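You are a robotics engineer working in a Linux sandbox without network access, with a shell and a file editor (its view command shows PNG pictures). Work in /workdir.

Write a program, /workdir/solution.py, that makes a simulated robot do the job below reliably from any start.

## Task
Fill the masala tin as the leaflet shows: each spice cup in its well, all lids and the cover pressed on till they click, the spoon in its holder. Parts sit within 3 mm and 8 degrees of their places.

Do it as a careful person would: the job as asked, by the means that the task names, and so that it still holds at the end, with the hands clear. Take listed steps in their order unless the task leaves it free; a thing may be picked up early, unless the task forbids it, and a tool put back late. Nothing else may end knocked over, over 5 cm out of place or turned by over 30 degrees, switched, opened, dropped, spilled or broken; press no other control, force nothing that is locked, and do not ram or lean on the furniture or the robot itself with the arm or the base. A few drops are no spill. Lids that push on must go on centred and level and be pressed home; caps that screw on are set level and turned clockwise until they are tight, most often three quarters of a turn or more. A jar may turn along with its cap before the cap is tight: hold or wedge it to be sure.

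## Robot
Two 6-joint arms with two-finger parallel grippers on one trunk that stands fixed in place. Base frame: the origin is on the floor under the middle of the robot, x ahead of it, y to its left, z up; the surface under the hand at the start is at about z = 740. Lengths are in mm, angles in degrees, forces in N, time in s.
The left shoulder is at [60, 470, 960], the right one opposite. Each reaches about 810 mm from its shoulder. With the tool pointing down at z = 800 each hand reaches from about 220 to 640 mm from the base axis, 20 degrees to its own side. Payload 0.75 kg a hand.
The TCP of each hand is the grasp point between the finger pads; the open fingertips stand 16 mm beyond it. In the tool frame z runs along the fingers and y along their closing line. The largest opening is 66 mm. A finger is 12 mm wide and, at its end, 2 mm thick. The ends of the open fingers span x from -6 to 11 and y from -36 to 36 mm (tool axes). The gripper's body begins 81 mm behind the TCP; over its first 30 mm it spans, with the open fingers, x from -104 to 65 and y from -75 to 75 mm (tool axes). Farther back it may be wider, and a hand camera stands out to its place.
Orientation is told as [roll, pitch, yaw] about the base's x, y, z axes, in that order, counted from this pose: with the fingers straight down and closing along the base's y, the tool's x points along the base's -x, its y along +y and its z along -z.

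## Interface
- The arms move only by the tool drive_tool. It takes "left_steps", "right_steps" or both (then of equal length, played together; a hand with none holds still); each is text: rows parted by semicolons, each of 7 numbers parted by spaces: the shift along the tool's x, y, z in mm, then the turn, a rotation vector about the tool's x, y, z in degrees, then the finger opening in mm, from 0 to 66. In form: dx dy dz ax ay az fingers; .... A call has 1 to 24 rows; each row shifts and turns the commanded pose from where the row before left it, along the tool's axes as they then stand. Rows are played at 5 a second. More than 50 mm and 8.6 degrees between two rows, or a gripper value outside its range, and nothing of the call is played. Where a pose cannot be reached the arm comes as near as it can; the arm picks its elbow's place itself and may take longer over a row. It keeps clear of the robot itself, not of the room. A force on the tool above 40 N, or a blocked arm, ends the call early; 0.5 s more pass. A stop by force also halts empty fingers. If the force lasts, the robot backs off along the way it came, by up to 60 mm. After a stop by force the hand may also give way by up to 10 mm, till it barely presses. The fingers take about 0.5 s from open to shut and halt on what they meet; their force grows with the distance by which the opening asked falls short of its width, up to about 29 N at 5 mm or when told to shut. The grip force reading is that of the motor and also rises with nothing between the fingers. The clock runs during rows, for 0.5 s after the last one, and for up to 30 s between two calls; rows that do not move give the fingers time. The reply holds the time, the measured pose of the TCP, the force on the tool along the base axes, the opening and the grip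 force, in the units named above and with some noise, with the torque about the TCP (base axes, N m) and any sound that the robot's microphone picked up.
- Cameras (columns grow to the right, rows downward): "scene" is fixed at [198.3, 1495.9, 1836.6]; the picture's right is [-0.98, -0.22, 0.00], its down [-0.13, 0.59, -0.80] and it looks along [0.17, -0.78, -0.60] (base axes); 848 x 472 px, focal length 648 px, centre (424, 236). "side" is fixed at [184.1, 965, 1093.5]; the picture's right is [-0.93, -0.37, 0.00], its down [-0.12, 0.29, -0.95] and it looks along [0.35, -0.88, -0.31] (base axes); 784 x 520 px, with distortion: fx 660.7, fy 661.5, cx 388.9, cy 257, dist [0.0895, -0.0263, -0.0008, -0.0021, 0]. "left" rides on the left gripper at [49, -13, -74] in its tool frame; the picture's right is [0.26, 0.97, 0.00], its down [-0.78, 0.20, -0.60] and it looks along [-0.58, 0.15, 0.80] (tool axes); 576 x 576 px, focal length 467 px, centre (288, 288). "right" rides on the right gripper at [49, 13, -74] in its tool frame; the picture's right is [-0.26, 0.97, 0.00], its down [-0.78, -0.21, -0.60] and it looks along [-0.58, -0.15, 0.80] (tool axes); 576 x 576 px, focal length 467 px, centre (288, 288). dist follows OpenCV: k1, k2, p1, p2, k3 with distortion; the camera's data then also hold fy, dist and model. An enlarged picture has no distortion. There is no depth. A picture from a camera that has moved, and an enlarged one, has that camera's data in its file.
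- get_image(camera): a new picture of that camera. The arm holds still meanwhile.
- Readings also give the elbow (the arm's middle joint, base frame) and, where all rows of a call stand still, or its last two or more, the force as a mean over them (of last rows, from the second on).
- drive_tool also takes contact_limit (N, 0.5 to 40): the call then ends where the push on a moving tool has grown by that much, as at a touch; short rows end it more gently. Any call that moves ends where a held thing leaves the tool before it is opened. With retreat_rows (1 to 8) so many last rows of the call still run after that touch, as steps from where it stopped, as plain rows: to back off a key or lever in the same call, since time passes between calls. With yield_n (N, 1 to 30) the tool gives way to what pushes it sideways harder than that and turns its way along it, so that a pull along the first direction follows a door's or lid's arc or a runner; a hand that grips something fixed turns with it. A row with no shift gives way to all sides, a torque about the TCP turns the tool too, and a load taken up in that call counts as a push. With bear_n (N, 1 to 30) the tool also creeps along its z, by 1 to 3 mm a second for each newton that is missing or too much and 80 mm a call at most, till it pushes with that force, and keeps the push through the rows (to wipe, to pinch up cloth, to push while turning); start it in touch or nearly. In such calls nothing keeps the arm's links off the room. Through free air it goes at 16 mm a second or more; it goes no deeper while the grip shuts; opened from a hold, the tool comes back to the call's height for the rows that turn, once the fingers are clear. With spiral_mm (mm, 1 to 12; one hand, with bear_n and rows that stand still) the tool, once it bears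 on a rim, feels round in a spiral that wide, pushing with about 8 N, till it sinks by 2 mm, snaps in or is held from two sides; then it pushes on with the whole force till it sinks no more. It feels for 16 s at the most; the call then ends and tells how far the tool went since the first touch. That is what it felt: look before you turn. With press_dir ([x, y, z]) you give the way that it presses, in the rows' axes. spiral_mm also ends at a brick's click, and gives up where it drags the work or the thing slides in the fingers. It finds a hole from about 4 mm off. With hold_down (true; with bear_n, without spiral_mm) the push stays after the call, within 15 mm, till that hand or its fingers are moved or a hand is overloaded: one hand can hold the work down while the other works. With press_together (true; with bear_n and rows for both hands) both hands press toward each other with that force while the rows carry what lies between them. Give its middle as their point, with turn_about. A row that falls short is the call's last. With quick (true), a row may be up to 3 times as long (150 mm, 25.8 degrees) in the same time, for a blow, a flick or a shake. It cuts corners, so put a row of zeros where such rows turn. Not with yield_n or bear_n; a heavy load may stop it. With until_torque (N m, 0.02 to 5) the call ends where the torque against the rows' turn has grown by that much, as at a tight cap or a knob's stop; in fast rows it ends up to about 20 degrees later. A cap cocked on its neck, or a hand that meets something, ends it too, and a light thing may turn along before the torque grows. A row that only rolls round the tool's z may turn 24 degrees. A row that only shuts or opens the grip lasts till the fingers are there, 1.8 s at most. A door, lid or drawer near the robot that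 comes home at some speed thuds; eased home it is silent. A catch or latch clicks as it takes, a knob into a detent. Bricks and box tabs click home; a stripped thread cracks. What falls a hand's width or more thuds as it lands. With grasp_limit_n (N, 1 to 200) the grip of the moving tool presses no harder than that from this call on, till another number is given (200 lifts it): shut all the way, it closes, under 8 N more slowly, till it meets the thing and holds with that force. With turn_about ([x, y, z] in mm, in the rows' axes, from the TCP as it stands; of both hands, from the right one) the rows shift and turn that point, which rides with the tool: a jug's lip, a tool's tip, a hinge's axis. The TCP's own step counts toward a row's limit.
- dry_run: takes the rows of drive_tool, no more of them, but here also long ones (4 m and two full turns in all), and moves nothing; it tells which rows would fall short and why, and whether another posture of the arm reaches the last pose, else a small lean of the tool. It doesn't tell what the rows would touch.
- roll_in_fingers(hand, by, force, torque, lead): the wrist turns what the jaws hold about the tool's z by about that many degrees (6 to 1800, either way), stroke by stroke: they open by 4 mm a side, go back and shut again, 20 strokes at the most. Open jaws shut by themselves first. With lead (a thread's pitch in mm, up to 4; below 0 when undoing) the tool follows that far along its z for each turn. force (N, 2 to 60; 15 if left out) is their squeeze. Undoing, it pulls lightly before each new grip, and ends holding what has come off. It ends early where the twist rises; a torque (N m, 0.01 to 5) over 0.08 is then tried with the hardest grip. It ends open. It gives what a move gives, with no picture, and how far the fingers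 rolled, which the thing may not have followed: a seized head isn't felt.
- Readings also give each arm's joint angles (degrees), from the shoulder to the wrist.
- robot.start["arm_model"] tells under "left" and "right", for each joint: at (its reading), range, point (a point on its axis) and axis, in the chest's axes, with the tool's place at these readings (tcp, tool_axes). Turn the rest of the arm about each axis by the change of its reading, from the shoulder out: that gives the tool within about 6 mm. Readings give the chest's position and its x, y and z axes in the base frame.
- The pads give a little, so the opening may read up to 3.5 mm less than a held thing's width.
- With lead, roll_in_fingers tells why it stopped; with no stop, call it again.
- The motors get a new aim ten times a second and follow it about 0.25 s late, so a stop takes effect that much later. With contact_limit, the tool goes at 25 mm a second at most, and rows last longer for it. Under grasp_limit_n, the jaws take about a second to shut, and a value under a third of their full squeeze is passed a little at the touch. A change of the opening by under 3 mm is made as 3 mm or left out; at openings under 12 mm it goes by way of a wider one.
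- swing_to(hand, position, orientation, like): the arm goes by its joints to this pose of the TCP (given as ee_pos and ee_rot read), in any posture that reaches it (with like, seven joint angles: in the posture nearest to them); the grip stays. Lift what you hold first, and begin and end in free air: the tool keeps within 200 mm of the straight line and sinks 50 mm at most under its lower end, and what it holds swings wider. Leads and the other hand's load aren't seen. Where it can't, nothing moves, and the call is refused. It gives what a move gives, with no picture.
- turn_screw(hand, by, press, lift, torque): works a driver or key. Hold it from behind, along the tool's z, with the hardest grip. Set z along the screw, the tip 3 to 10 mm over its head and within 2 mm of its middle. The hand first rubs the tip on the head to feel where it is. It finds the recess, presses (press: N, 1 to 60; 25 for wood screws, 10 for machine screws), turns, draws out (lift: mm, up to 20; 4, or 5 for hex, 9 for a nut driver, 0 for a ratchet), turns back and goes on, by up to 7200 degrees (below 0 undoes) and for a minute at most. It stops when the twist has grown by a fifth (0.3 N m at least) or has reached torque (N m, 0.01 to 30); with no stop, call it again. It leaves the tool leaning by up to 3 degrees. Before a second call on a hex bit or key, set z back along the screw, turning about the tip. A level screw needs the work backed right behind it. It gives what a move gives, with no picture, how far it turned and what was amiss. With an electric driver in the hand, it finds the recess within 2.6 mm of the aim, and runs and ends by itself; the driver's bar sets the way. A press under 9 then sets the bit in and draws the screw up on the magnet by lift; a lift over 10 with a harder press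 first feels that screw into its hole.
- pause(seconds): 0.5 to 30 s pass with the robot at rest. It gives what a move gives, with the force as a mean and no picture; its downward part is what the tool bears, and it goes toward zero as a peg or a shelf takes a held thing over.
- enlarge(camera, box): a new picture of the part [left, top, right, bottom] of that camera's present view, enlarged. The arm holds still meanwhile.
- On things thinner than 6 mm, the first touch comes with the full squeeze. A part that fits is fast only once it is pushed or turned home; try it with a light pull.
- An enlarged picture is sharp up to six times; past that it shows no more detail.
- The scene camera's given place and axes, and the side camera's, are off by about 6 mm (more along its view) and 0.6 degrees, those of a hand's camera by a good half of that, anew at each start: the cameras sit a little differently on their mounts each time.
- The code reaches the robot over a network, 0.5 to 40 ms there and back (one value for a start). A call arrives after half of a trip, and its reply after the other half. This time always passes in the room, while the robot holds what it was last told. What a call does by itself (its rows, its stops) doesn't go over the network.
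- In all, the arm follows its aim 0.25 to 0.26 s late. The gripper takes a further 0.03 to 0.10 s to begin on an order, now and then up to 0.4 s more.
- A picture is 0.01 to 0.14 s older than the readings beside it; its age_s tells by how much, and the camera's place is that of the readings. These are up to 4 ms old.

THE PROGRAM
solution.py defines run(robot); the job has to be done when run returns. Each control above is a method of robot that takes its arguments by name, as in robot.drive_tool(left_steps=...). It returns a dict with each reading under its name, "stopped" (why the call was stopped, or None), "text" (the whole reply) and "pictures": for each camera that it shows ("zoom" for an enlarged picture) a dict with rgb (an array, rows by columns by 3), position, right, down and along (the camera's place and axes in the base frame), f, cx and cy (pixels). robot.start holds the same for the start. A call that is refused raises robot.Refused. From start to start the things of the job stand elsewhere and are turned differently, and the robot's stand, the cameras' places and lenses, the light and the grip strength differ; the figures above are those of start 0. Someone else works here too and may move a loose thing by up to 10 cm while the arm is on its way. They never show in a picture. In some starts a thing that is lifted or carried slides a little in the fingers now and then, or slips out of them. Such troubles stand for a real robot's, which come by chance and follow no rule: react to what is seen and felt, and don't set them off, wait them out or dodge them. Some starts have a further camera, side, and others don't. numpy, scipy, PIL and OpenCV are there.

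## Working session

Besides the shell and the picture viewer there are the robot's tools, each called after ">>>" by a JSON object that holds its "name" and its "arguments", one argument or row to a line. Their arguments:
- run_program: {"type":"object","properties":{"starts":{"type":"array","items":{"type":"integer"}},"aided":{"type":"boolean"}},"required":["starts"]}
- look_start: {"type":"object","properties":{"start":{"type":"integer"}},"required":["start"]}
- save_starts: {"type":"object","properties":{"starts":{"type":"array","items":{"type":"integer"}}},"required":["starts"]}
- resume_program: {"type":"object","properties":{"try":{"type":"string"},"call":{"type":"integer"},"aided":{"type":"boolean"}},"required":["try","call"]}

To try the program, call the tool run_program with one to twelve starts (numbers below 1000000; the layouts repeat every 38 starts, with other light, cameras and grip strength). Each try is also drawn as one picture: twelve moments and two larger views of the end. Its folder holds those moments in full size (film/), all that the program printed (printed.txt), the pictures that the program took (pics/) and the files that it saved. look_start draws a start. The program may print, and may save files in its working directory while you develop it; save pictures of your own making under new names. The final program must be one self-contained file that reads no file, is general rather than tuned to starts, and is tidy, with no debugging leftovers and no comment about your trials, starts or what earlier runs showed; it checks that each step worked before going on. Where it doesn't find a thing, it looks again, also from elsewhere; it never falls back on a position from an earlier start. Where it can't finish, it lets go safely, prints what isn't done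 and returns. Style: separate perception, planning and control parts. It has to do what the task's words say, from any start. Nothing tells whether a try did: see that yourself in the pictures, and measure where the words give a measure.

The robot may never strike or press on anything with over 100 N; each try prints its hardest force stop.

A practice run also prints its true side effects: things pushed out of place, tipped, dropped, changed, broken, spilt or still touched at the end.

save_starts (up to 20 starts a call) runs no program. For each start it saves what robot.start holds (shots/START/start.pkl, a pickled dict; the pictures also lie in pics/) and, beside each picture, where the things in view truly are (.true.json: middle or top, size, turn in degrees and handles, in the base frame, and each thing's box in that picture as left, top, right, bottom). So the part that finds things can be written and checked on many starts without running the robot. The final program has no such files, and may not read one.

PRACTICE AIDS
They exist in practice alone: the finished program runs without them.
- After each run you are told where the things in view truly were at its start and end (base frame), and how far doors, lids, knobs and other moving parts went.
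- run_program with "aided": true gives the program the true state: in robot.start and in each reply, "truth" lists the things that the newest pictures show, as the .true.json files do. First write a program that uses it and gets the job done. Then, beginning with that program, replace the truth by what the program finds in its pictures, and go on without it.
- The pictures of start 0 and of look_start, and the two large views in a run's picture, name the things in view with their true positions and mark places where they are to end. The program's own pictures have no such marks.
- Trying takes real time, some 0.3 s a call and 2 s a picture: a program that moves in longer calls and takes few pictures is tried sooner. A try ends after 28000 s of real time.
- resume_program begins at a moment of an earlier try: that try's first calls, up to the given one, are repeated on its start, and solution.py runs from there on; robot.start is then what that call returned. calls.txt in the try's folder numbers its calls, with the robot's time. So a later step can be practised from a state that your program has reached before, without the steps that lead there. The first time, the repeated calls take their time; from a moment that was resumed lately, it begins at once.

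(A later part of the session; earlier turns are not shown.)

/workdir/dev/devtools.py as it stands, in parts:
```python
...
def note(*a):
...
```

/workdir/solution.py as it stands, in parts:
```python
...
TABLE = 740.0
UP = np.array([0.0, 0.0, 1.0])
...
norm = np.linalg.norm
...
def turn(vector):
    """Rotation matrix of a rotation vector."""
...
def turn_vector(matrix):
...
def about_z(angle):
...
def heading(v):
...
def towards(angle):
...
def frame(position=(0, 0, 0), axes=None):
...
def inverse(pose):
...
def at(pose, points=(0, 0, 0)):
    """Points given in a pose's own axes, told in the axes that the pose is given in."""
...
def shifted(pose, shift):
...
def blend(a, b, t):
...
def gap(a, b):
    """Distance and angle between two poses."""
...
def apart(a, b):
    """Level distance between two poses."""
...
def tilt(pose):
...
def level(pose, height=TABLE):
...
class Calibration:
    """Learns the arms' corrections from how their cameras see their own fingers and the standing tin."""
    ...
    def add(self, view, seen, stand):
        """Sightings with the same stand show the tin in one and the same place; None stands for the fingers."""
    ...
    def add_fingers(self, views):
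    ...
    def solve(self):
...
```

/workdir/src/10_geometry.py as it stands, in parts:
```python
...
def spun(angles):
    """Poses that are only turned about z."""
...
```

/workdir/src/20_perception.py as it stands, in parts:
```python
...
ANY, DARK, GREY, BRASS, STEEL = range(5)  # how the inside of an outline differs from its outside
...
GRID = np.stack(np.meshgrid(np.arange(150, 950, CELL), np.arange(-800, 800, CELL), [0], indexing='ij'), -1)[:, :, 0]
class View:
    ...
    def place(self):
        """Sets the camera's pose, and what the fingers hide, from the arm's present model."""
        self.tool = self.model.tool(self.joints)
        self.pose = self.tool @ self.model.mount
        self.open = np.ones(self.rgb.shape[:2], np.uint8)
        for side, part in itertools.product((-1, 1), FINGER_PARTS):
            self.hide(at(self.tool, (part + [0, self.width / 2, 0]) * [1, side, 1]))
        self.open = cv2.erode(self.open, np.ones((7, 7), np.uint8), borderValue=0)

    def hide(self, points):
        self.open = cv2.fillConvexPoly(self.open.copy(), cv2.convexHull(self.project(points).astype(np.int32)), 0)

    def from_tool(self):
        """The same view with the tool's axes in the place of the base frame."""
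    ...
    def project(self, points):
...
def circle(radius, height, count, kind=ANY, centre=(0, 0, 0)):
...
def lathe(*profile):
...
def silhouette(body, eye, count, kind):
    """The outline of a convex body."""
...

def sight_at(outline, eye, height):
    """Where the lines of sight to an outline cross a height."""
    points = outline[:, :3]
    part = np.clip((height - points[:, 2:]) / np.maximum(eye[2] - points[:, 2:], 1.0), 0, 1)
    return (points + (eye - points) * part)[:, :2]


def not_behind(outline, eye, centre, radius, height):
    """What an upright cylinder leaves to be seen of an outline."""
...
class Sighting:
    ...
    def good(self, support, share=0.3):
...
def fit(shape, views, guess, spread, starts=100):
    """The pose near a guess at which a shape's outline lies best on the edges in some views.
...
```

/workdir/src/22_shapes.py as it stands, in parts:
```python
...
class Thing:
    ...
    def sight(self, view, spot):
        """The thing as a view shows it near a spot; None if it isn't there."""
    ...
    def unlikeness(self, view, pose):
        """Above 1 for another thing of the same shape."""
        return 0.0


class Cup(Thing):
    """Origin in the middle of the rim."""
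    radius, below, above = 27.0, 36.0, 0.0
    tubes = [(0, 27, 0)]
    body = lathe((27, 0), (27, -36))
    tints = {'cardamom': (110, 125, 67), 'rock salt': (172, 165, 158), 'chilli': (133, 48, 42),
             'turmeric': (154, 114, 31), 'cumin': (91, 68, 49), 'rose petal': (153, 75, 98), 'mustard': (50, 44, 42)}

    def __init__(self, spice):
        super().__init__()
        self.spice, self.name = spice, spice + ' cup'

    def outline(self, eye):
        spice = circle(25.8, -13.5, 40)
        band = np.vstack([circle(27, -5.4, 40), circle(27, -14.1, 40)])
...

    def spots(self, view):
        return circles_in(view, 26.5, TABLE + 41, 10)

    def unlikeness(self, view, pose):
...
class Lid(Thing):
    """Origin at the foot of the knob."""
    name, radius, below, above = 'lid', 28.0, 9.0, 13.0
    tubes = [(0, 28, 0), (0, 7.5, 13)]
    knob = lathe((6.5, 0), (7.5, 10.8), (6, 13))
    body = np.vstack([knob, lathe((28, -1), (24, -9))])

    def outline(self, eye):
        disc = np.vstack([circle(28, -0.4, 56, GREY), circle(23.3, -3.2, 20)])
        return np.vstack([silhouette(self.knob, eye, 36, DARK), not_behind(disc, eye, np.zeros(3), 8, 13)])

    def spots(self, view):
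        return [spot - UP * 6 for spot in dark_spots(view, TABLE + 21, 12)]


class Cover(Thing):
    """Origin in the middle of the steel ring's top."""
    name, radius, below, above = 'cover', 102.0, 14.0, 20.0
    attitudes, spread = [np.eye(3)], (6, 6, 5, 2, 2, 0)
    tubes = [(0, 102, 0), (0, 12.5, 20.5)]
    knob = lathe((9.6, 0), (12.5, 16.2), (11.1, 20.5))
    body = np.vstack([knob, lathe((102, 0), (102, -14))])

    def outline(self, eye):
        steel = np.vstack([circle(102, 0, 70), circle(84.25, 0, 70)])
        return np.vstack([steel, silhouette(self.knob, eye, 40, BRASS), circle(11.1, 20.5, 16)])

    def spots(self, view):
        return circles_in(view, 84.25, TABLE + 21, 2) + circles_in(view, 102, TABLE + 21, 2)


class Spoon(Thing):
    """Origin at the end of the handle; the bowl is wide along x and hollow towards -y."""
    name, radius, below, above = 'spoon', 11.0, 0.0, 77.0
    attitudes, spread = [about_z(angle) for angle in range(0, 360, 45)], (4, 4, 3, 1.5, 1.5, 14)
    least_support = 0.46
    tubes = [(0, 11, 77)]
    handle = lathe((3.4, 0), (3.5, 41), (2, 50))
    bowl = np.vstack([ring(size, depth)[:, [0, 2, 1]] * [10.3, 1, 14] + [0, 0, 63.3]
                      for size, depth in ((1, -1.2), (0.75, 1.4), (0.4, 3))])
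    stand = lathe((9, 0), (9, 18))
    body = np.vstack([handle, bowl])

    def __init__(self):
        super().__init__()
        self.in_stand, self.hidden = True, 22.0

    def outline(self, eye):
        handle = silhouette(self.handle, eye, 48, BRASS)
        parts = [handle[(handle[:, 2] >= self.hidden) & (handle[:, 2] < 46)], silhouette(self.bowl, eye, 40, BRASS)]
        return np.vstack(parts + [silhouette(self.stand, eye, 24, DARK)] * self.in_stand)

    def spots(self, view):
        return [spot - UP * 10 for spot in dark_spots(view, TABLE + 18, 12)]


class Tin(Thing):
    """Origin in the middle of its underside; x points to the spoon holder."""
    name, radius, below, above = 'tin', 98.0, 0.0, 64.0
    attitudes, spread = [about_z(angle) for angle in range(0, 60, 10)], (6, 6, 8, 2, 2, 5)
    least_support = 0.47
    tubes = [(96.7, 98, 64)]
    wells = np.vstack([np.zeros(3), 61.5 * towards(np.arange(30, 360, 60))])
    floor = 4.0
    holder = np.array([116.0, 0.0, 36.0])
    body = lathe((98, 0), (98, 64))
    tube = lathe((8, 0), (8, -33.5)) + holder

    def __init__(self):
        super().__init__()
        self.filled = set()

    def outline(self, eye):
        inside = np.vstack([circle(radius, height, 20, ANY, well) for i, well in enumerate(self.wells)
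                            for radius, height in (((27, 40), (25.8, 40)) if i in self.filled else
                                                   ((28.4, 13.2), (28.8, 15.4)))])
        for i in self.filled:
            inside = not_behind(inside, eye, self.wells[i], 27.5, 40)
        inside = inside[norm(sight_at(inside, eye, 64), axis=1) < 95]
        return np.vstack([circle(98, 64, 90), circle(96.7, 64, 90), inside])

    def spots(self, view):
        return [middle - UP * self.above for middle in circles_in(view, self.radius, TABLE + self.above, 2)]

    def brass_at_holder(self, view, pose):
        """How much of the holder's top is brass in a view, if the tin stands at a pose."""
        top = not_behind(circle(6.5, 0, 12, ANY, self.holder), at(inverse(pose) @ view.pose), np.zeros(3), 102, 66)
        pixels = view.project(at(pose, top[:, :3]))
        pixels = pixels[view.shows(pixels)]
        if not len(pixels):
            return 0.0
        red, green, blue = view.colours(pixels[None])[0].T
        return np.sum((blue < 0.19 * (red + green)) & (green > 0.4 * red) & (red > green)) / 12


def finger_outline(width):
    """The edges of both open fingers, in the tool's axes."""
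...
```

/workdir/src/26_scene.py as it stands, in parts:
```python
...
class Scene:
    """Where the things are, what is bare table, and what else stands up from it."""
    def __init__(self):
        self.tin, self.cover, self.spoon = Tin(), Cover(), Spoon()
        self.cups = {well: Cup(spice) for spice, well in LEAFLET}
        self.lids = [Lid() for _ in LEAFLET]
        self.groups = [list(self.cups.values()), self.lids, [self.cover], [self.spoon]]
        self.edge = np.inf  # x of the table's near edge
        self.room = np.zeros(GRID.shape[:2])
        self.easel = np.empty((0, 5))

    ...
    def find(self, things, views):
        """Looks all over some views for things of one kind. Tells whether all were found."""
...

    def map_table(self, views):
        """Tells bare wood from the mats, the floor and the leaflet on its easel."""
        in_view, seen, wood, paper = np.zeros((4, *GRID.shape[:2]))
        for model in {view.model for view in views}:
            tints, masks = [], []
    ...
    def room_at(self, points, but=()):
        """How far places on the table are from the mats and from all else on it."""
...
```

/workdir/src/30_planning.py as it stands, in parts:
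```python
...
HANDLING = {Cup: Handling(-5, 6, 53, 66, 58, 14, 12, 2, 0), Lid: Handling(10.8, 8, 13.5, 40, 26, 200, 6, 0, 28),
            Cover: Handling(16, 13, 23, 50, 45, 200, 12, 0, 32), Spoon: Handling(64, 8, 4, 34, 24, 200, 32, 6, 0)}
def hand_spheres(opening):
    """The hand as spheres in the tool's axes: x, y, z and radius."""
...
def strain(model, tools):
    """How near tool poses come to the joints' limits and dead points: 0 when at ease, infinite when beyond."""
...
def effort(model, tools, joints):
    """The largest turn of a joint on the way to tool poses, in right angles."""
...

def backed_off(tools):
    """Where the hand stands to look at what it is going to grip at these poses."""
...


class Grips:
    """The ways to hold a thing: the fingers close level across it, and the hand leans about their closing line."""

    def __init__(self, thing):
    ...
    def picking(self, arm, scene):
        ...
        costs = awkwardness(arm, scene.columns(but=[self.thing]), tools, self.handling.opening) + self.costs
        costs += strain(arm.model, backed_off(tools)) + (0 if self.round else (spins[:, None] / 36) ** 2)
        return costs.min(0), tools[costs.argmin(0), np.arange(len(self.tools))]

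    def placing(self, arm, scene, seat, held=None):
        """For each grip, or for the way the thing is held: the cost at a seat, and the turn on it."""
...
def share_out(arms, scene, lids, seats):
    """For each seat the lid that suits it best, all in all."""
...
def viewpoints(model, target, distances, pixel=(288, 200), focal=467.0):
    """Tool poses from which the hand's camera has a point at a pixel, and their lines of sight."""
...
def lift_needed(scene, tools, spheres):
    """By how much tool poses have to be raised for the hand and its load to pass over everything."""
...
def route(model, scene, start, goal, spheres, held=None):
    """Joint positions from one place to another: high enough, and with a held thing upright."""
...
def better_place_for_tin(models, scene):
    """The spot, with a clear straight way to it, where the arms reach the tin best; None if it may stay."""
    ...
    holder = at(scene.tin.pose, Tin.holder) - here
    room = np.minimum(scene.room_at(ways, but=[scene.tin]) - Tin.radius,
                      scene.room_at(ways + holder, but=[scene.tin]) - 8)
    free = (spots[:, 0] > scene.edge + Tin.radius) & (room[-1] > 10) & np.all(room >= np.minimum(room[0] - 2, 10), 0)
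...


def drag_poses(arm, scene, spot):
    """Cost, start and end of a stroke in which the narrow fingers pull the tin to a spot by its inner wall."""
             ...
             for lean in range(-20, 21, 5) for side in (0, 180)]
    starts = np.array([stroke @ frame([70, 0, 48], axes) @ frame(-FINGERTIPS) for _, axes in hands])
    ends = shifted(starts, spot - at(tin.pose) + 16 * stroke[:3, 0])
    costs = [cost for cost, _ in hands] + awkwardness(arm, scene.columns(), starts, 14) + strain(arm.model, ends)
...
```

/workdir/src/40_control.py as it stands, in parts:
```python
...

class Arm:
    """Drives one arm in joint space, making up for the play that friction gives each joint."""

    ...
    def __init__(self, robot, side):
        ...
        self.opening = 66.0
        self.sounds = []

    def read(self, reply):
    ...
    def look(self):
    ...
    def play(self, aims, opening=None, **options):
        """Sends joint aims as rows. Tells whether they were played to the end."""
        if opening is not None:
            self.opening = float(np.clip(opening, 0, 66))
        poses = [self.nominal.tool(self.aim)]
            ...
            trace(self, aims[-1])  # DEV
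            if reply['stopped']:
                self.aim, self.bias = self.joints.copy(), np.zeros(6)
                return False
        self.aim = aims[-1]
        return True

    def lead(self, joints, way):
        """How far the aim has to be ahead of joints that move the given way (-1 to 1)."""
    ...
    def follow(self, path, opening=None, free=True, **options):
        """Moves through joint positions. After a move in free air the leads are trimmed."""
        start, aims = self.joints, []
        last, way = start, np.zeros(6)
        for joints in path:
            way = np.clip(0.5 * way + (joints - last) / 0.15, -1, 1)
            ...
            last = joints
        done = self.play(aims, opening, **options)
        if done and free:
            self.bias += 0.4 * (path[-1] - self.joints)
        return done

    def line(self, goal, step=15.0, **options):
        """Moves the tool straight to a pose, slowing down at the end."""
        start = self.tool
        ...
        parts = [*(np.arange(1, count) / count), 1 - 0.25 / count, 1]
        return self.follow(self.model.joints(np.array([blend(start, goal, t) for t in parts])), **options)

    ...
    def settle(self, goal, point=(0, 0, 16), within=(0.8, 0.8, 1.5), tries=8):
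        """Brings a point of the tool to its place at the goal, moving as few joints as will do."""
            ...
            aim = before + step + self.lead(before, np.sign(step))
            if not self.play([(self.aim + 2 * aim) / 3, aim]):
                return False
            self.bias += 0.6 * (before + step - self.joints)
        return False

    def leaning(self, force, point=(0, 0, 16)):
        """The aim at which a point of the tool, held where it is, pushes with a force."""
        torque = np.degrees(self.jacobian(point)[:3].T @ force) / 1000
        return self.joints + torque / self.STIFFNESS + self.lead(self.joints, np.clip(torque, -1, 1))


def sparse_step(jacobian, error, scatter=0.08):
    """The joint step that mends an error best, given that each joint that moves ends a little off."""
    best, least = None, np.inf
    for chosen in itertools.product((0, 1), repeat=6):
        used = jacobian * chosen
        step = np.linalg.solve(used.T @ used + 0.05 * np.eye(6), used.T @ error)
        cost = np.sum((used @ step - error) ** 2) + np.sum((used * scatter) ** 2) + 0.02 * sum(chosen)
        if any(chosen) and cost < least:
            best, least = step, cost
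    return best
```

```bash
cd /workdir && python - <<'E'
p='/workdir/src/20_perception.py'; s=open(p).read()
s=s.replace('''def sight_at(outline''','''def clear_of(outline, eye, body):
    """What a convex body in front of an outline leaves to be seen of it."""
    edge = silhouette(body, eye, 24, ANY)
    return outline[np.any((outline[:, :3] - eye) @ np.cross(edge[:, :3] - eye, edge[:, 3:6]).T > 0, 1)]


def sight_at(outline''')
open(p,'w').write(s)
p='/workdir/src/22_shapes.py'; s=open(p).read()
s=s.replace('''        parts = [handle[(handle[:, 2] >= self.hidden) & (handle[:, 2] < 46)], silhouette(self.bowl, eye, 40, BRASS)]
        return np.vstack(parts + [silhouette(self.stand, eye, 24, DARK)] * self.in_stand)
''','''        lower = handle[(handle[:, 2] >= self.hidden) & (handle[:, 2] < 46)]
        if self.in_stand:
            lower = np.vstack([lower, clear_of(silhouette(self.stand, eye, 24, DARK), eye, self.handle)])
        return np.vstack([clear_of(lower, eye, self.bowl), silhouette(self.bowl, eye, 40, BRASS)])
''')
s=s.replace("    body = lathe((27, 0), (27, -36))\n","    body = lathe((27, 0), (27, -36))\n    opaque = [body]\n")
s=s.replace("lathe((28, -1), (24, -9))])\n","lathe((28, -1), (24, -9))])\n    opaque = [knob]\n")
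s=s.replace("lathe((102, 0), (102, -14))])\n","lathe((102, 0), (102, -14))])\n    opaque = [knob] + [lathe((83, 0), (103, 0), (103, -14)).reshape(3, 32, 3)[:, [i - 1, i]].reshape(6, 3)\n                       for i in range(32)]\n")
s=s.replace("    body = np.vstack([handle, bowl])\n","    body = np.vstack([handle, bowl])\n    opaque = [handle, bowl]\n")
a=s.index("class Tin(Thing)"); b=s.index("    def spots(self, view):\n        return [middle - UP")
s=s[:a]+'''class Tin(Thing):
    """Origin in the middle of its underside; x points to the spoon holder."""
    name, radius, below, above = 'tin', 98.0, 0.0, 64.0
    spread = (6, 6, 8, 2, 2, 5)
    least_support = 0.47
    tubes = [(96.7, 98, 64)]
    wells = np.vstack([np.zeros(3), 61.5 * towards(np.arange(30, 360, 60))])
    holder = np.array([116.0, 0.0, 36.0])
    seat_heights = {Cup: 40.0, Lid: 43.0, Cover: 66.0, Spoon: 4.0}

    def __init__(self):
        super().__init__()
        self.contents = {}  # things in their seats, with their poses in the tin's axes

    @property
    def attitudes(self):
        yaw = 0 if self.pose is None else heading(self.pose[:3, 0])
        return [about_z(yaw + angle) for angle in range(-20, 31, 10)]

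    def move(self, pose):
        self.pose = pose
        for thing, inside in self.contents.items():
            thing.pose = pose @ inside

    def seat(self, thing, well=0):
        """Where a thing belongs, in the tin's axes. A lid goes where its cup has come to stand."""
        place = self.holder if isinstance(thing, Spoon) else self.wells[well]
        if isinstance(thing, Lid):
            place = min(self.rims(), key=lambda rim: norm(rim - place))
        return frame([*place[:2], self.seat_heights[type(thing)]])

    def rims(self):
        return [at(inside) for thing, inside in self.contents.items() if isinstance(thing, Cup)]

    def outline(self, eye):
        rims = self.rims()
        empty = [well for well in self.wells if all(norm((rim - well)[:2]) > 10 for rim in rims)]
        inside = np.vstack([circle(*size, 20, ANY, well) for well in empty for size in ((28.4, 13.2), (28.8, 15.4))]
                           + [circle(radius, 0, 28, ANY, rim) for rim in rims for radius in (27, 25.8)])
        for rim in rims:
            inside = not_behind(inside, eye, rim, 27.5, 39)
        holder = np.vstack([silhouette(lathe((8, 0), (8, -33.5)) + self.holder, eye, 20, BRASS),
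                            circle(6, 0, 10, ANY, self.holder)])
        covered = any(isinstance(thing, Cover) for thing in self.contents)
        inner, outer, top = (84.25, 102, self.seat_heights[Cover]) if covered else (96.7, 98, 64)
        return np.vstack([circle(outer, top, 90), circle(inner, top, 90), not_behind(holder, eye, UP, outer + 1, top),
                          inside[norm(sight_at(inside, eye, top), axis=1) < inner - 2]])

'''+s[b:]
open(p,'w').write(s)

p='/workdir/src/30_planning.py'; s=open(p).read()
a=s.index("def backed_off"); b=s.index("class Grips")
s=s[:a]+s[b:]
s=s.replace("        costs += strain(arm.model, backed_off(tools)) + (0 if self.round else (spins[:, None] / 36) ** 2)\n","        if not self.round:\n            costs += (spins[:, None] / 36) ** 2\n")
s=s.replace('''    room = np.minimum(scene.room_at(ways, but=[scene.tin]) - Tin.radius,
                      scene.room_at(ways + holder, but=[scene.tin]) - 8)''','''    along = [scene.tin, *scene.tin.contents]
    room = np.minimum(scene.room_at(ways, but=along) - Tin.radius, scene.room_at(ways + holder, but=along) - 8)''')
s=s.replace("frame([70, 0, 48], axes)","frame([72, 0, 48], axes)").replace("+ 16 * stroke[:3, 0]","+ 14 * stroke[:3, 0]")
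s+='''def free_spot(arm, scene, thing, near):
    """A seat on the bare table, near a point, where an arm can lay what it holds; None if there is none."""
    spots = GRID[::8, ::8].reshape(-1, 3) + UP * (TABLE + thing.below)
    room = np.minimum(scene.room_at(spots, but=[thing]), spots[:, 0] - scene.edge) - thing.radius
    spots = spots[(room > 22) & (arm.model.distance(spots) < 600)]
    for spot in spots[np.argsort(norm(spots - near, axis=1))][:200:3]:
        cost, spin = Grips(thing).placing(arm, scene, frame(spot), arm.held)
        if cost[0] < 1:
            return frame(spot, about_z(spin[0]))
    return None


'''
open(p,'w').write(s)

p='/workdir/src/26_scene.py'; s=open(p).read()
s=s.replace('''    def map_table(self''','''    def locate(self, thing, view):
        """Brings a thing's pose up to date from a view. Tells whether the view shows it."""
        seen = thing.sight(view, at(thing.pose))
        note('  locate', thing.name, seen and (round(seen.support, 2), at(seen.pose), round(tilt(seen.pose), 1)))  # DEV
        if seen and seen.support > thing.least_support + 0.08 and thing.unlikeness(view, seen.pose) < 1:
            thing.pose = seen.pose
            return True
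        return self.find([thing], [view])

    def track_tin(self, view, spread=(3, 3, 2, 0.5, 0.5, 1.5)):
        """Brings the tin's pose up to date from a view, and gives the sighting; None if the view doesn't show it."""
        tin = self.tin
        seen = fit(tin.outline, [view], level(tin.pose), spread)
        note('  tin', round(seen.support, 2), round(seen.share, 2), at(seen.pose), round(heading(seen.pose[:3, 0]), 1), round(tilt(seen.pose), 1))  # DEV
        if not seen.good(0.48, 0.12):
            sightings = [tin.sight(view, spot) for spot in [at(tin.pose), *tin.spots(view)]]
            seen = max(filter(None, sightings), key=lambda sighting: sighting.score, default=None)
            note('  tin again', seen and (round(seen.support, 2), round(seen.share, 2), at(seen.pose), round(heading(seen.pose[:3, 0]), 1)))  # DEV
            if not seen:
                return None
        if apart(seen.pose, tin.pose) > 25:
            self.brass[:] = 0
        turns = seen.pose @ spun(range(0, 360, 60))
        self.brass += [tin.brass_at_holder(view, pose) for pose in turns]
        best = np.argmax(self.brass) if self.holder_known() else 0
        self.brass = np.roll(self.brass, -best)
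        tin.move(turns[best])
        return seen

    def holder_known(self):
        """The wells look the same every sixth of a turn; only the holder tells the tin's turn."""
        return self.brass.max() > 0.6 + 2 * np.sort(self.brass)[-2]

    def map_table(self''')
s=s.replace("        self.edge = np.inf","        self.brass = np.zeros(6)  # seen so far at each of the places where the holder might be\n        self.edge = np.inf")
s+='''def pose_in_hand(thing, view, held):
    """How a thing lies between the fingers now, given how it lay before; None if it isn't there."""
    view = view.from_tool()
    same = fit(thing.outline, [view], held, (0.1, 0.1, 0.1, 0.2, 0.2, 0), 6)
    slid = fit(thing.outline, [view], held, (2.5, 0.7, 2.5, 2, 6, 0), 200)
    slid = fit(thing.outline, [view], slid.pose, (1, 0.4, 1, 1, 3, 0), 30)
    note('  in hand', round(same.support, 2), round(slid.support, 2), round(slid.share, 2), at(held), at(slid.pose), turn_vector((inverse(held) @ slid.pose)[:3, :3]))  # DEV
    seen = slid if slid.support > same.support + 0.1 else same
    return seen.pose if seen.support > 0.3 else None


'''
open(p,'w').write(s)

p='/workdir/src/40_control.py'; s=open(p).read()
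s=s.replace('''
class Arm:''','''
class Setback(Exception):
    """A step didn't work out; it may be tried again."""


class Arm:''')
s=s.replace("        self.sounds = []\n","        self.load = self.held = None  # the thing in the fingers, and its pose in the tool's axes\n        self.clicked = False\n")
s=s.replace('''        """Sends joint aims as rows. Tells whether they were played to the end."""''','''        """Sends joint aims as rows."""''')
s=s.replace('''            if reply['stopped']:
                self.aim, self.bias = self.joints.copy(), np.zeros(6)
                return False
        self.aim = aims[-1]
        return True
''','''            self.clicked |= bool(re.search('heard:.*(snap|click)', reply['text']))
            if reply['stopped']:
                self.aim, self.bias = self.joints.copy(), np.zeros(6)
                raise Setback('the %s arm was stopped: %s' % (self.side, reply['stopped']))
        self.aim = aims[-1]
''')
s=s.replace('''        if opening is not None:
            self.opening''','''        if not np.isfinite(aims).all():
            raise Setback('a pose is beyond reach')
        if opening is not None:
            self.opening''')
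s=s.replace('''        start, aims = self.joints, []
        last, way = start, np.zeros(6)
''','''        aims, last, way = [], self.joints, np.zeros(6)
''')
s=s.replace('''        done = self.play(aims, opening, **options)
        if done and free:
            self.bias += 0.4 * (path[-1] - self.joints)
        return done
''','''        self.play(aims, opening, **options)
        if free:
            self.trim(0.4 * (path[-1] - self.joints))

    def trim(self, change):
        self.bias = np.clip(self.bias + change, -1.2, 1.2)
''')
s=s.replace("        return self.follow(self.model","        self.follow(self.model")
s=s.replace('''            if not self.play([(self.aim + 2 * aim) / 3, aim]):
                return False
            self.bias += 0.6 * (before + step - self.joints)
        return False
''','''            self.play([(self.aim + 2 * aim) / 3, aim])
            self.trim(0.6 * (before + step - self.joints))

    def rise(self, height, **options):
        """Goes straight up, as far as the arm reaches."""
        goals = [shifted(self.tool, UP * height * part) for part in (1, 0.8, 0.6, 0.4, 0.2, 0)]
        self.line(next(goal for goal in goals if np.isfinite(self.model.joints(goal)).all()), **options)

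    def fingers(self, opening, **options):
        self.play([self.aim], opening, **options)

    def press(self, most, point):
        """Pushes straight down, harder and harder, until something clicks; then eases off."""
        for force in np.linspace(8, most, 5):
            if not self.clicked:
                aim = self.leaning(-UP * force, point)
                self.play([(self.aim + aim) / 2, aim, aim])
        aim = self.leaning(np.zeros(3), point)
        self.play([(self.aim + aim) / 2, aim])
''')
s=s.replace("< 1:\n                return True\n","< 1:\n                return\n")
open(p,'w').write(s)
E
cat > src/50_job.py <<'E'
# =============================================================================
# The job
# =============================================================================

SURVEY = np.array([(17, -14, 104, 0, 105, 0), (10, 15, 72, 0, 99, 0), (32, 15, 72, 0, 99, 0),
                   (55, 15, 72, 0, 99, 0), (55, -14, 104, 0, 105, 0)], float)
WIDER_SURVEY = np.array([(-8, -14, 104, 0, 105, 0), (-12, 20, 64, 0, 92, 0), (4, 20, 64, 0, 88, 0),
                         (22, 20, 64, 0, 88, 0), (44, 5, 82, 0, 100, 0), (36, -20, 108, 0, 112, 0)], float)
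REST = SURVEY[0]


class Job:
    def __init__(self, robot):
        self.arms = [Arm(robot, 'left'), Arm(robot, 'right')]
        self.models = [arm.model for arm in self.arms]
        self.scene = Scene()
        self.tin = self.scene.tin
        self.calibration = Calibration(self.models)
        self.at_work = self.arms[0]
        self.stand = 0  # counts the places where the tin has stood
        self.clicked = set()

    # ---- Moving

    def travel(self, arm, joints, opening=None):
        """Takes an arm through the free air; the other one makes room first."""
        if arm is not self.at_work:
            self.travel(self.at_work, REST)
            self.at_work = arm
        if not np.isfinite(joints).all():
            raise Setback('a pose is beyond reach')
        arm.follow(route(arm.model, self.scene, arm.joints, joints, self.spheres(arm), arm.held), opening)

    @staticmethod
    def spheres(arm):
        load = at(arm.held, arm.load.body[::4]) if arm.load else np.empty((0, 3))
        return np.vstack([hand_spheres(66), np.c_[load, np.zeros(len(load))]])

    def travel_over(self, arm, tool, opening=None):
        over = shifted(tool, UP * lift_needed(self.scene, tool, self.spheres(arm)))
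        self.travel(arm, arm.model.joints(over), opening)

    def nearest_arm(self, point):
        return min(self.arms, key=lambda arm: arm.model.distance(point))

    # ---- Looking

    def look_at(self, arm, point, distances, slant=0.0, like=None, roll=None):
        """A picture of a point from a slant off the vertical, with the joints like some others or the hand so rolled."""
        tools, rays = viewpoints(arm.model, point, distances, (400, 110) if arm.load else (288, 200))
        costs = (np.abs(np.degrees(np.arccos(-rays[:, 2])) - slant) / 30) ** 2 + 0.2 * strain(arm.model, tools)
        costs += lift_needed(self.scene, tools, self.spheres(arm)) + norm(tools[:, :3, 3] - point, axis=1) / 500
        if roll is None:
            costs += 0.4 * effort(arm.model, tools, arm.joints if like is None else like)
        else:
            costs += np.abs(arm.model.joints(tools)[:, 5] - roll) / 40
        if arm.load:
            costs += 200 * (1 - (tools @ arm.held)[:, 2, 2])
        if not len(tools):
            raise Setback('there is no place to look from')
        self.travel_over(arm, tools[np.argmin(costs)], None if arm.load else 66)
        return self.look_past_load(arm, arm.look())

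    @staticmethod
    def look_past_load(arm, view):
        for part in arm.load.opaque if arm.load else ():
            view.hide(at(view.tool @ arm.held, part), margin=3)
        return view

    def sweep(self, arm, postures):
        views = []
        for joints in postures:
            self.travel(arm, joints, 66)
            views.append(arm.look())
        return views

    def search(self, things, views=()):
        """Finds things of one kind in the views at hand, or else in new ones of the whole table."""
        views = list(views)
        sweeps = itertools.product((WIDER_SURVEY, SURVEY) if views else (SURVEY, WIDER_SURVEY), self.arms)
        while not self.scene.find(things, views):
            postures, arm = next(sweeps, (None, None))
            if arm is None:
                raise Setback('the %s was not found' % things[0].name)
            if not arm.load:
                views += self.sweep(arm, postures)

    def inspect(self, arm, thing, like=None):
        """Takes a close look at a thing; if it isn't there, looks round for it."""
        slant = 45 if isinstance(thing, Spoon) else 20
        close = (230, 280) if isinstance(thing, Cover) else (170, 200, 240, 300)
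        for distances, roll in ((close, None), ((330, 380), 0), ((330, 380), 100)):
            view = self.look_at(arm, at(thing.pose, UP * thing.above / 2), distances, slant, like, roll)
            if self.scene.locate(thing, view):
                return view
        self.search([thing])
        raise Setback('the %s had been moved' % thing.name)

    def find_tin(self, arm):
        """Makes sure of the tin's place and of its turn."""
        for roll in (None, 60, -60):
            if self.scene.track_tin(self.look_at(arm, at(self.tin.pose, UP * 40), (300, 350), roll=roll)):
                return self.find_holder(arm)
        self.search([self.tin])
        self.scene.brass[:] = 0
        raise Setback('the tin had been moved')

    def find_holder(self, arm):
        for angle in (0, 120, 240, 60, 180, 300):
            if self.scene.holder_known():
                return
            self.scene.track_tin(self.look_at(arm, at(self.tin.pose, UP * 40) + 60 * towards(angle), (240, 290)))
        raise Setback('the spoon holder was not found')

    def calibrate(self, arm, rolls):
        """Views the tin with the hand rolled several ways, to learn where hand and camera truly are."""
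        for roll in rolls:
            before = self.tin.pose
            view = self.look_at(arm, at(before, UP * 40), (230, 280, 330), roll=roll)
            seen = self.scene.track_tin(view, Tin.spread)
            if seen and seen.share > 0.3:
                self.stand += apart(seen.pose, before) > 25
                self.calibration.add(view, seen, self.stand)
                self.refit([view], self.tin.pose)

    def refit(self, views, tin):
        """Solves the calibration anew, and sets the tin where the first of the views then shows it."""
        relative = inverse(views[0].pose) @ tin
        self.calibration.solve()
        for view in views:
            view.place()
        self.tin.move(level(views[0].pose @ relative))

    def survey(self):
        left, right = self.arms
        views = self.sweep(right, SURVEY[::-1]) + self.sweep(left, SURVEY)
        for model in self.models:
            self.calibration.add_fingers([view for view in views if view.model is model])
        self.search([self.tin], views)
        for view in sorted(views, key=lambda view: -apart(view.pose, self.tin.pose)):
            seen = next(filter(None, (self.tin.sight(view, spot) for spot in self.tin.spots(view))), None)
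            if seen:
                self.calibration.add(view, seen, self.stand)
                self.refit([view, *views], seen.pose)
        self.calibrate(self.nearest_arm(at(self.tin.pose)), (-100, 0, 100))
        for view in views:
            view.place()
        for group in self.scene.groups:
            self.search(group, views)
        self.scene.map_table(views)
        self.bring_tin_near()
        for arm in (right, left):
            self.calibrate(arm, (-140, -70, 0, 70, 140))
        self.find_holder(left)

    # ---- Handling

    def bring_tin_near(self):
        """Slides the tin to where both hands reach into it."""
        spot = better_place_for_tin(self.models, self.scene)
        if spot is None or any(isinstance(thing, Lid) for thing in self.tin.contents):
            return
        arm = min(self.arms, key=lambda arm: drag_poses(arm, self.scene, spot)[0])
        cost, start, end = drag_poses(arm, self.scene, spot)
        if not np.isfinite(cost):
            return
        before = self.tin.pose
        self.travel_over(arm, start, 66)
        arm.line(shifted(start, UP * 28))
        if not self.scene.track_tin(arm.look()) or apart(before, self.tin.pose) > 8:
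            self.find_tin(arm)
            return self.bring_tin_near()
        arm.fingers(14)
        arm.line(start)
        arm.line(end, step=8, free=False)
        self.tin.move(shifted(self.tin.pose, spot - at(before)))
        self.stand += 1
        arm.line(blend(end, start, 12 / apart(end, start)))
        self.scene.brass[:] = 0
        self.find_tin(arm)

    def pick(self, arm, thing, seat):
        grips = Grips(thing)
        handling = grips.handling
        cost, tool, held = grips.best(arm, self.scene, seat)
        note('pick', thing.name, arm.side, round(cost, 2), arm.model.joints(tool), 'lean', round(np.degrees(np.arcsin(held[0, 2]))))  # DEV
        if cost > 20:
            raise Setback('there is no way to grip the %s' % thing.name)
        thing.pose, twist = tool @ held, inverse(tool @ held) @ thing.pose
        ahead = frame(UP * (thing.above - handling.height + handling.bite + 10)) @ inverse(held)
        self.travel_over(arm, tool, handling.opening)
        arm.line(thing.pose @ ahead)
        seen = fit(thing.outline, [arm.look()], thing.pose @ twist, (2.5, 2.5, 2, 1.5, 1.5, 0))
        note('  before grip', round(seen.support, 2), round(seen.share, 2), at(seen.pose) - at(thing.pose), round(tilt(seen.pose), 1))  # DEV
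        if not seen.good(0.42, 0.2):
            raise Setback('the %s is no longer under the hand' % thing.name)
        thing.pose = seen.pose
        aligned = seen.pose @ inverse(twist)
        arm.settle(aligned @ ahead, within=(1.5, 1.5, 4))
        arm.line(aligned @ inverse(held), step=6)
        arm.settle(aligned @ inverse(held), within=(1.3, 1.3, 1.3), tries=3)
        arm.fingers(0, grasp_limit_n=handling.squeeze)
        arm.load, arm.held = thing, held
        self.check_width(arm)
        arm.rise(25, step=6, free=False)
        self.tin.contents.pop(thing, None)
        thing.lifted()
        arm.rise(25)
        self.check_load(arm)

    @staticmethod
    def gripping(arm):
        width = HANDLING[type(arm.load)].width
        return abs(arm.width - width) < 2.5 + width / 15

    def check_width(self, arm):
        if not self.gripping(arm):
            raise Setback('the fingers do not hold the %s' % arm.load.name)

    def check_load(self, arm):
        """Sees how the load lies in the fingers; gives the view."""
        self.check_width(arm)
        view = arm.look()
        held = pose_in_hand(arm.load, view, arm.held)
        if held is not None:
            arm.held = held
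        arm.load.pose = arm.tool @ arm.held
        return self.look_past_load(arm, view)

    def hover(self, arm, seat, height, within):
        """Holds the load at a height over its seat, by what the camera shows of both."""
        for _ in range(4):
            before = self.tin.pose
            if not self.scene.track_tin(self.check_load(arm)) or apart(before, self.tin.pose) > 12:
                raise Setback('the tin is not where it was')
            goal = self.tin.pose @ shifted(seat, UP * height) @ inverse(arm.held)
            foot = at(arm.held, -UP * arm.load.below)
            off = at(goal, foot) - at(arm.tool, foot)
            note('  hover', height, off, round(gap(goal, arm.tool)[1], 1))  # DEV
            if norm(off) > 6:
                arm.line(goal, step=10)
                continue
            arm.settle(goal, foot, (within, within, 2))
            if norm(off) < 3:
                return

    def set_down(self, arm, seat):
        thing = arm.load
        handling = HANDLING[type(thing)]
        cost, spin = Grips(thing).placing(arm, self.scene, self.tin.pose @ seat, arm.held)
        note('place', thing.name, cost, spin)  # DEV
        if cost[0] > 20:
            raise Setback('the hand cannot bring the %s to its seat' % thing.name)
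        seat = seat @ spun(spin)[0]
        self.travel_over(arm, self.tin.pose @ seat @ inverse(arm.held))
        self.hover(arm, seat, handling.entry + 5, 0.6)
        goal = self.tin.pose @ shifted(seat, UP * handling.drop) @ inverse(arm.held)
        arm.clicked = False
        arm.line(goal, step=3, free=False)
        note('  lowered', at(arm.tool @ arm.held) - at(goal @ arm.held), arm.force)  # DEV
        arm.look()  # DEV
        if handling.press:
            arm.press(handling.press, at(arm.held))
            if arm.clicked:
                self.clicked.add(thing)
        self.let_go(arm)

    @staticmethod
    def let_go(arm):
        thing = arm.load
        thing.pose = arm.tool @ arm.held
        arm.load = arm.held = None
        arm.fingers(HANDLING[type(thing)].release)
        arm.rise(30, step=8)

    def lay_aside(self, arm):
        seat = free_spot(arm, self.scene, arm.load, at(arm.model.tool(REST)))
        if seat is None:
            raise Setback('there is no room to lay the %s down' % arm.load.name)
        goal = shifted(seat, UP) @ inverse(arm.held)
        self.travel_over(arm, goal)
        arm.line(goal, step=8, free=False)
        self.let_go(arm)

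    def confirm(self, thing, seat, view):
        """Tells whether a thing that has just been located in a view sits in its seat, and notes it if so."""
        if apart(thing.pose, self.tin.pose @ seat) > 15 or not self.scene.track_tin(view):
            return False
        inside = inverse(self.tin.pose) @ thing.pose
        distance, angle = gap(inside, seat)
        note('confirm', thing.name, at(inside) - at(seat), round(tilt(inside), 1), round(angle, 1), thing in self.clicked)  # DEV
        if distance > 3 or (angle if isinstance(thing, Spoon) else tilt(inside)) > 6:
            return False
        if HANDLING[type(thing)].press and thing not in self.clicked:
            return False
        self.tin.contents[thing] = frame([*inside[:2, 3], seat[2, 3]])
        return True

    def choose_arm(self, thing, seat):
        """The better arm to bring a thing to its seat, and its joints at the grip."""
        plans = {arm: Grips(thing).best(arm, self.scene, self.tin.pose @ seat) for arm in self.arms}
        arm = min(plans, key=lambda arm: plans[arm][0])
        if np.isfinite(plans[arm][0]):
            return arm, arm.model.joints(plans[arm][1])
        return self.nearest_arm(at(thing.pose)), None

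    def try_to_install(self, thing, seat):
        arm = self.at_work
        if arm.load:
            self.find_tin(arm)
        else:
            self.bring_tin_near()
            arm, joints = self.choose_arm(thing, seat)
            if self.confirm(thing, seat, self.inspect(arm, thing, joints)):
                return
            self.pick(arm, thing, self.tin.pose @ seat)
        self.set_down(arm, seat)
        thing.seated()
        thing.pose = self.tin.pose @ seat
        if not self.confirm(thing, seat, self.inspect(arm, thing)):
            raise Setback('the %s is not home' % thing.name)

    def recover(self):
        arm = self.at_work
        if arm.load and not self.gripping(arm):
            thing = arm.load
            self.let_go(arm)
            thing.pose = shifted(level(thing.pose), UP * (thing.below + 4))

    def persist(self, step, *arguments, tries=5):
        """Repeats a step until it works."""
        for left in reversed(range(tries)):
            try:
                self.recover()
                return step(*arguments)
            except Setback as setback:
                note('SETBACK', setback)  # DEV
                print('setback:', setback)  # DEV
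                if not left:
                    raise

    def install(self, thing, well=0):
        note('=====', thing.name, well)  # DEV
        self.persist(self.try_to_install, thing, self.tin.seat(thing, well))

    def fill(self):
        scene = self.scene
        self.persist(self.survey, tries=2)
        for well, cup in scene.cups.items():
            self.install(cup, well)
        self.persist(self.bring_tin_near)
        seats = [self.tin.pose @ self.tin.seat(Lid(), well) for well in range(len(Tin.wells))]
        lids = share_out(self.arms, scene, scene.lids, seats)
        for well in scene.cups:
            self.install(lids[well], well)
        self.install(scene.cover)
        self.install(scene.spoon)

    def withdraw(self):
        if self.at_work.load:
            self.lay_aside(self.at_work)
        self.travel(self.at_work, REST, 66)

    def undone(self):
        return [thing.name for group in self.scene.groups for thing in group if thing not in self.tin.contents]


def run(robot):
    job = Job(robot)
    for step in (job.fill, lambda: job.persist(job.withdraw)):
        try:
            step()
        except (Setback, robot.Refused) as trouble:
            print('Giving up:', trouble)
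    print('Not done: ' + ', '.join(job.undone()) if job.undone() else 'The tin is filled and closed.')
E
python - <<'E'
p='/workdir/src/22_shapes.py'; s=open(p).read()
s=s.replace('''        return 0.0


class Cup''','''        return 0.0

    def lifted(self):
        """For things that look different once they are picked up."""

    def seated(self):
        """For things that look different in their seat."""


class Cup''')
s=s.replace('''        self.in_stand, self.hidden = True, 22.0
''','''        self.in_stand, self.hidden = True, 22.0  # so much of the handle is out of sight

    def lifted(self):
        self.in_stand, self.hidden = False, 0.0

    def seated(self):
        self.hidden = 34.0
''')
open(p,'w').write(s)
p='/workdir/src/20_perception.py'; s=open(p).read()
s=s.replace('''        self.open = np.ones(self.rgb.shape[:2], np.uint8)
''','''        self.open = np.pad(np.ones(np.subtract(self.rgb.shape[:2], 6), np.uint8), 3)
''').replace('''        self.open = cv2.erode(self.open, np.ones((7, 7), np.uint8), borderValue=0)
''','').replace('''        self.open = cv2.fillConvexPoly(self.open.copy(), cv2.convexHull(self.project(points).astype(np.int32)), 0)
''','''        hull = cv2.convexHull(self.project(points).clip(-3e4, 3e4).astype(np.int32))
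        self.open = cv2.polylines(cv2.fillConvexPoly(self.open.copy(), hull, 0), [hull], True, 0, 6)
''')
open(p,'w').write(s)
p='/workdir/src/50_job.py'; s=open(p).read(); s=s.replace(", margin=3)",")"); open(p,'w').write(s)
E
cat > build.sh <<'E'
#!/bin/sh
cd /workdir
if [ "$1" = final ]; then cat src/*.py | grep -v '# DEV$' > solution.py; else cat src/*.py dev/devtools.py $1 > solution.py; fi
python -m py_compile solution.py && wc -l solution.py
E
chmod +x build.sh; ./build.sh; python -m pyflakes solution.py 2>&1 | head
```

```text
1590 solution.py
python3.13: No module named pyflakes
```

>>> {"name": "run_program", "arguments": {
  "starts": [3,36,10],
  "aided": true
}}

```text
start 3: the program ran to its end; ended at 601 s after 339 calls; force stops 0; side effects: none; picture: runs/013_start3/film.png
truly, at the start (base frame, mm): round spice tin middle [502.0, 99.0, 772.0], turned -174.0 degrees; cardamom cup middle [450.0, 408.0, 766.0], turned 147.0 degrees; turmeric cup middle [340.0, 272.0, 766.0], turned 104.0 degrees; chilli cup middle [424.0, 509.0, 763.0], turned 98.0 degrees; rock salt cup middle [329.0, 450.0, 766.0], turned -90.0 degrees; mustard seed cup middle [413.0, 280.0, 766.0], turned -90.0 degrees; rose petal cup middle [329.0, 365.0, 766.0], turned -90.0 degrees; cumin cup middle [319.0, 557.0, 758.0], turned 74.0 degrees; brass spice spoon middle [581.0, 280.0, 787.0], turned -90.0 degrees; clear cup lid middle [528.0, 555.0, 751.0], turned 150.0 degrees; clear cup lid middle [500.0, 314.0, 759.0], turned -13.0 degrees; clear cup lid middle [607.0, 453.0, 759.0], turned 111.0 degrees; clear cup lid middle [744.0, 329.0, 751.0], turned 168.0 degrees; clear cup lid middle [418.0, -94.0, 757.0], turned -164.0 degrees; clear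 cup lid middle [319.0, -226.0, 759.0], turned 86.0 degrees; clear cup lid middle [325.0, -331.0, 759.0], turned -157.0 degrees
truly, at the end (base frame, mm): round spice tin middle [336.0, 33.0, 772.0], turned -174.0 degrees; cardamom cup middle [349.0, 35.0, 762.0], turned 72.0 degrees; turmeric cup middle [340.0, 272.0, 766.0], turned 104.0 degrees; chilli cup middle [610.0, 396.0, 775.0], turned -113.0 degrees; rock salt cup middle [406.0, 8.0, 762.0], turned 80.0 degrees; mustard seed cup middle [413.0, 280.0, 766.0], turned -90.0 degrees; rose petal cup middle [329.0, 365.0, 766.0], turned -90.0 degrees; cumin cup middle [319.0, 557.0, 758.0], turned 74.0 degrees; brass spice spoon middle [581.0, 280.0, 787.0], turned -90.0 degrees; clear cup lid middle [528.0, 555.0, 751.0], turned 150.0 degrees; clear cup lid middle [500.0, 314.0, 759.0], turned -13.0 degrees; clear cup lid middle [607.0, 453.0, 759.0], turned 111.0 degrees; clear cup lid middle [744.0, 329.0, 751.0], turned 168.0 degrees; clear cup lid middle [418.0, -94.0, 757.0], turned -164.0 degrees; clear cup lid middle [319.0, -226.0, 759.0], turned 86.0 degrees; clear cup lid middle [325.0, -331.0, 759.0], turned -157.0 degrees
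setback: the left arm was stopped: stopped in row 14 (left hand): the held thing left the tool; the commanded pose is now the measured one
setback: the chilli cup was not found
setback: the chilli cup was not found
setback: the chilli cup was not found
setback: the chilli cup was not found
Giving up: the chilli cup was not found
Not done: chilli cup, turmeric cup, cumin cup, rose petal cup, mustard cup, lid, lid, lid, lid, lid, lid, lid, cover, spoon

start 36: the program ran to its end; ended at 862 s after 556 calls; force stops 0; side effects: none; picture: runs/013_start36/film.png
truly, at the start (base frame, mm): round spice tin middle [484.0, 10.0, 772.0], turned -89.0 degrees; cardamom cup middle [422.0, 442.0, 766.0], turned -81.0 degrees; turmeric cup middle [329.0, 230.0, 766.0], turned -90.0 degrees; chilli cup middle [326.0, 504.0, 758.0], turned -82.0 degrees; rock salt cup middle [597.0, 466.0, 762.0], turned -73.0 degrees; mustard seed cup middle [410.0, 219.0, 766.0], turned 102.0 degrees; rose petal cup middle [329.0, 315.0, 766.0], turned -90.0 degrees; cumin cup middle [505.0, 432.0, 766.0], turned -11.0 degrees; brass spice spoon middle [581.0, 230.0, 787.0], turned -90.0 degrees; clear cup lid middle [497.0, 315.0, 759.0], turned 90.0 degrees; clear cup lid middle [527.0, 180.0, 758.0], turned -13.0 degrees; clear cup lid middle [633.0, 369.0, 756.0], turned -25.0 degrees; clear cup lid middle [693.0, 258.0, 751.0], turned 7.0 degrees; clear cup lid middle [457.0, -150.0, 759.0], turned -179.0 degrees; clear cup lid middle [329.0, -275.0, 759.0], turned 90.0 degrees; clear cup lid middle [287.0, -422.0, 755.0], turned 44.0 degrees
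truly, at the end (base frame, mm): round spice tin middle [348.0, 18.0, 772.0], turned -88.0 degrees; cardamom cup middle [348.0, 32.0, 762.0], turned 174.0 degrees; turmeric cup middle [380.0, -22.0, 762.0], turned -9.0 degrees; chilli cup middle [409.0, 34.0, 762.0], turned 82.0 degrees; rock salt cup middle [377.0, 85.0, 762.0], turned 5.0 degrees; mustard seed cup middle [315.0, 83.0, 762.0], turned -25.0 degrees; rose petal cup middle [286.0, 30.0, 762.0], turned -99.0 degrees; cumin cup middle [319.0, -24.0, 762.0], turned 29.0 degrees; brass spice spoon middle [581.0, 230.0, 787.0], turned -90.0 degrees; clear cup lid middle [497.0, 315.0, 759.0], turned 90.0 degrees; clear cup lid middle [527.0, 180.0, 758.0], turned -13.0 degrees; clear cup lid middle [348.0, 32.0, 785.0], turned -56.0 degrees; clear cup lid middle [377.0, 85.0, 785.0], turned 122.0 degrees; clear cup lid middle [457.0, -150.0, 759.0], turned -179.0 degrees; clear cup lid middle [329.0, -275.0, 759.0], turned 90.0 degrees; clear cup lid middle [409.0, 34.0, 785.0], turned -50.0 degrees
setback: the lid had been moved
setback: the lid was not found
setback: the lid had been moved
setback: the lid had been moved
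setback: the lid had been moved
Giving up: the lid had been moved
Not done: lid, lid, lid, lid, lid, cover, spoon

start 10: the program ran to its end; ended at 854 s after 516 calls; force stops 0; side effects: none; picture: runs/013_start10/film.png
truly, at the start (base frame, mm): round spice tin middle [514.0, 26.0, 772.0], turned 104.0 degrees; cardamom cup middle [413.0, 315.0, 766.0], turned -90.0 degrees; turmeric cup middle [299.0, 239.0, 766.0], turned 114.0 degrees; chilli cup middle [544.0, 492.0, 758.0], turned -125.0 degrees; rock salt cup middle [321.0, 430.0, 766.0], turned 17.0 degrees; mustard seed cup middle [383.0, 220.0, 766.0], turned 1.0 degrees; rose petal cup middle [329.0, 315.0, 766.0], turned -90.0 degrees; cumin cup middle [437.0, 407.0, 766.0], turned 24.0 degrees; brass spice spoon middle [581.0, 230.0, 787.0], turned -90.0 degrees; clear cup lid middle [497.0, 315.0, 759.0], turned 90.0 degrees; clear cup lid middle [497.0, 230.0, 759.0], turned 90.0 degrees; clear cup lid middle [694.0, 338.0, 751.0], turned 98.0 degrees; clear cup lid middle [706.0, 425.0, 751.0], turned 99.0 degrees; clear cup lid middle [329.0, -275.0, 759.0], turned 90.0 degrees; clear cup lid middle [299.0, -413.0, 757.0], turned 94.0 degrees; spice tin cover middle [519.0, -342.0, 765.0], turned 49.0 degrees
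truly, at the end (base frame, mm): round spice tin middle [344.0, 45.0, 772.0], turned 104.0 degrees; cardamom cup middle [347.0, 33.0, 762.0], turned -89.0 degrees; turmeric cup middle [305.0, 76.0, 762.0], turned 112.0 degrees; chilli cup middle [288.0, 17.0, 762.0], turned 93.0 degrees; rock salt cup middle [331.0, -26.0, 762.0], turned 89.0 degrees; mustard seed cup middle [390.0, -12.0, 762.0], turned 137.0 degrees; rose petal cup middle [407.0, 48.0, 762.0], turned 101.0 degrees; cumin cup middle [364.0, 92.0, 762.0], turned -62.0 degrees; brass spice spoon middle [581.0, 230.0, 787.0], turned -90.0 degrees; clear cup lid middle [497.0, 315.0, 759.0], turned 90.0 degrees; clear cup lid middle [347.0, 33.0, 785.0], turned 12.0 degrees; clear cup lid middle [694.0, 338.0, 751.0], turned 98.0 degrees; clear cup lid middle [706.0, 425.0, 751.0], turned 99.0 degrees; clear cup lid middle [285.0, -176.0, 758.0], turned -98.0 degrees; clear cup lid middle [329.0, -275.0, 759.0], turned 90.0 degrees; clear cup lid middle [299.0, -413.0, 757.0], turned 94.0 degrees
setback: the lid is no longer under the hand
setback: the lid was not found
setback: the lid was not found
setback: the lid was not found
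setback: the lid was not found
Giving up: the lid was not found
Not done: lid, lid, lid, lid, lid, lid, lid, cover, spoon
```

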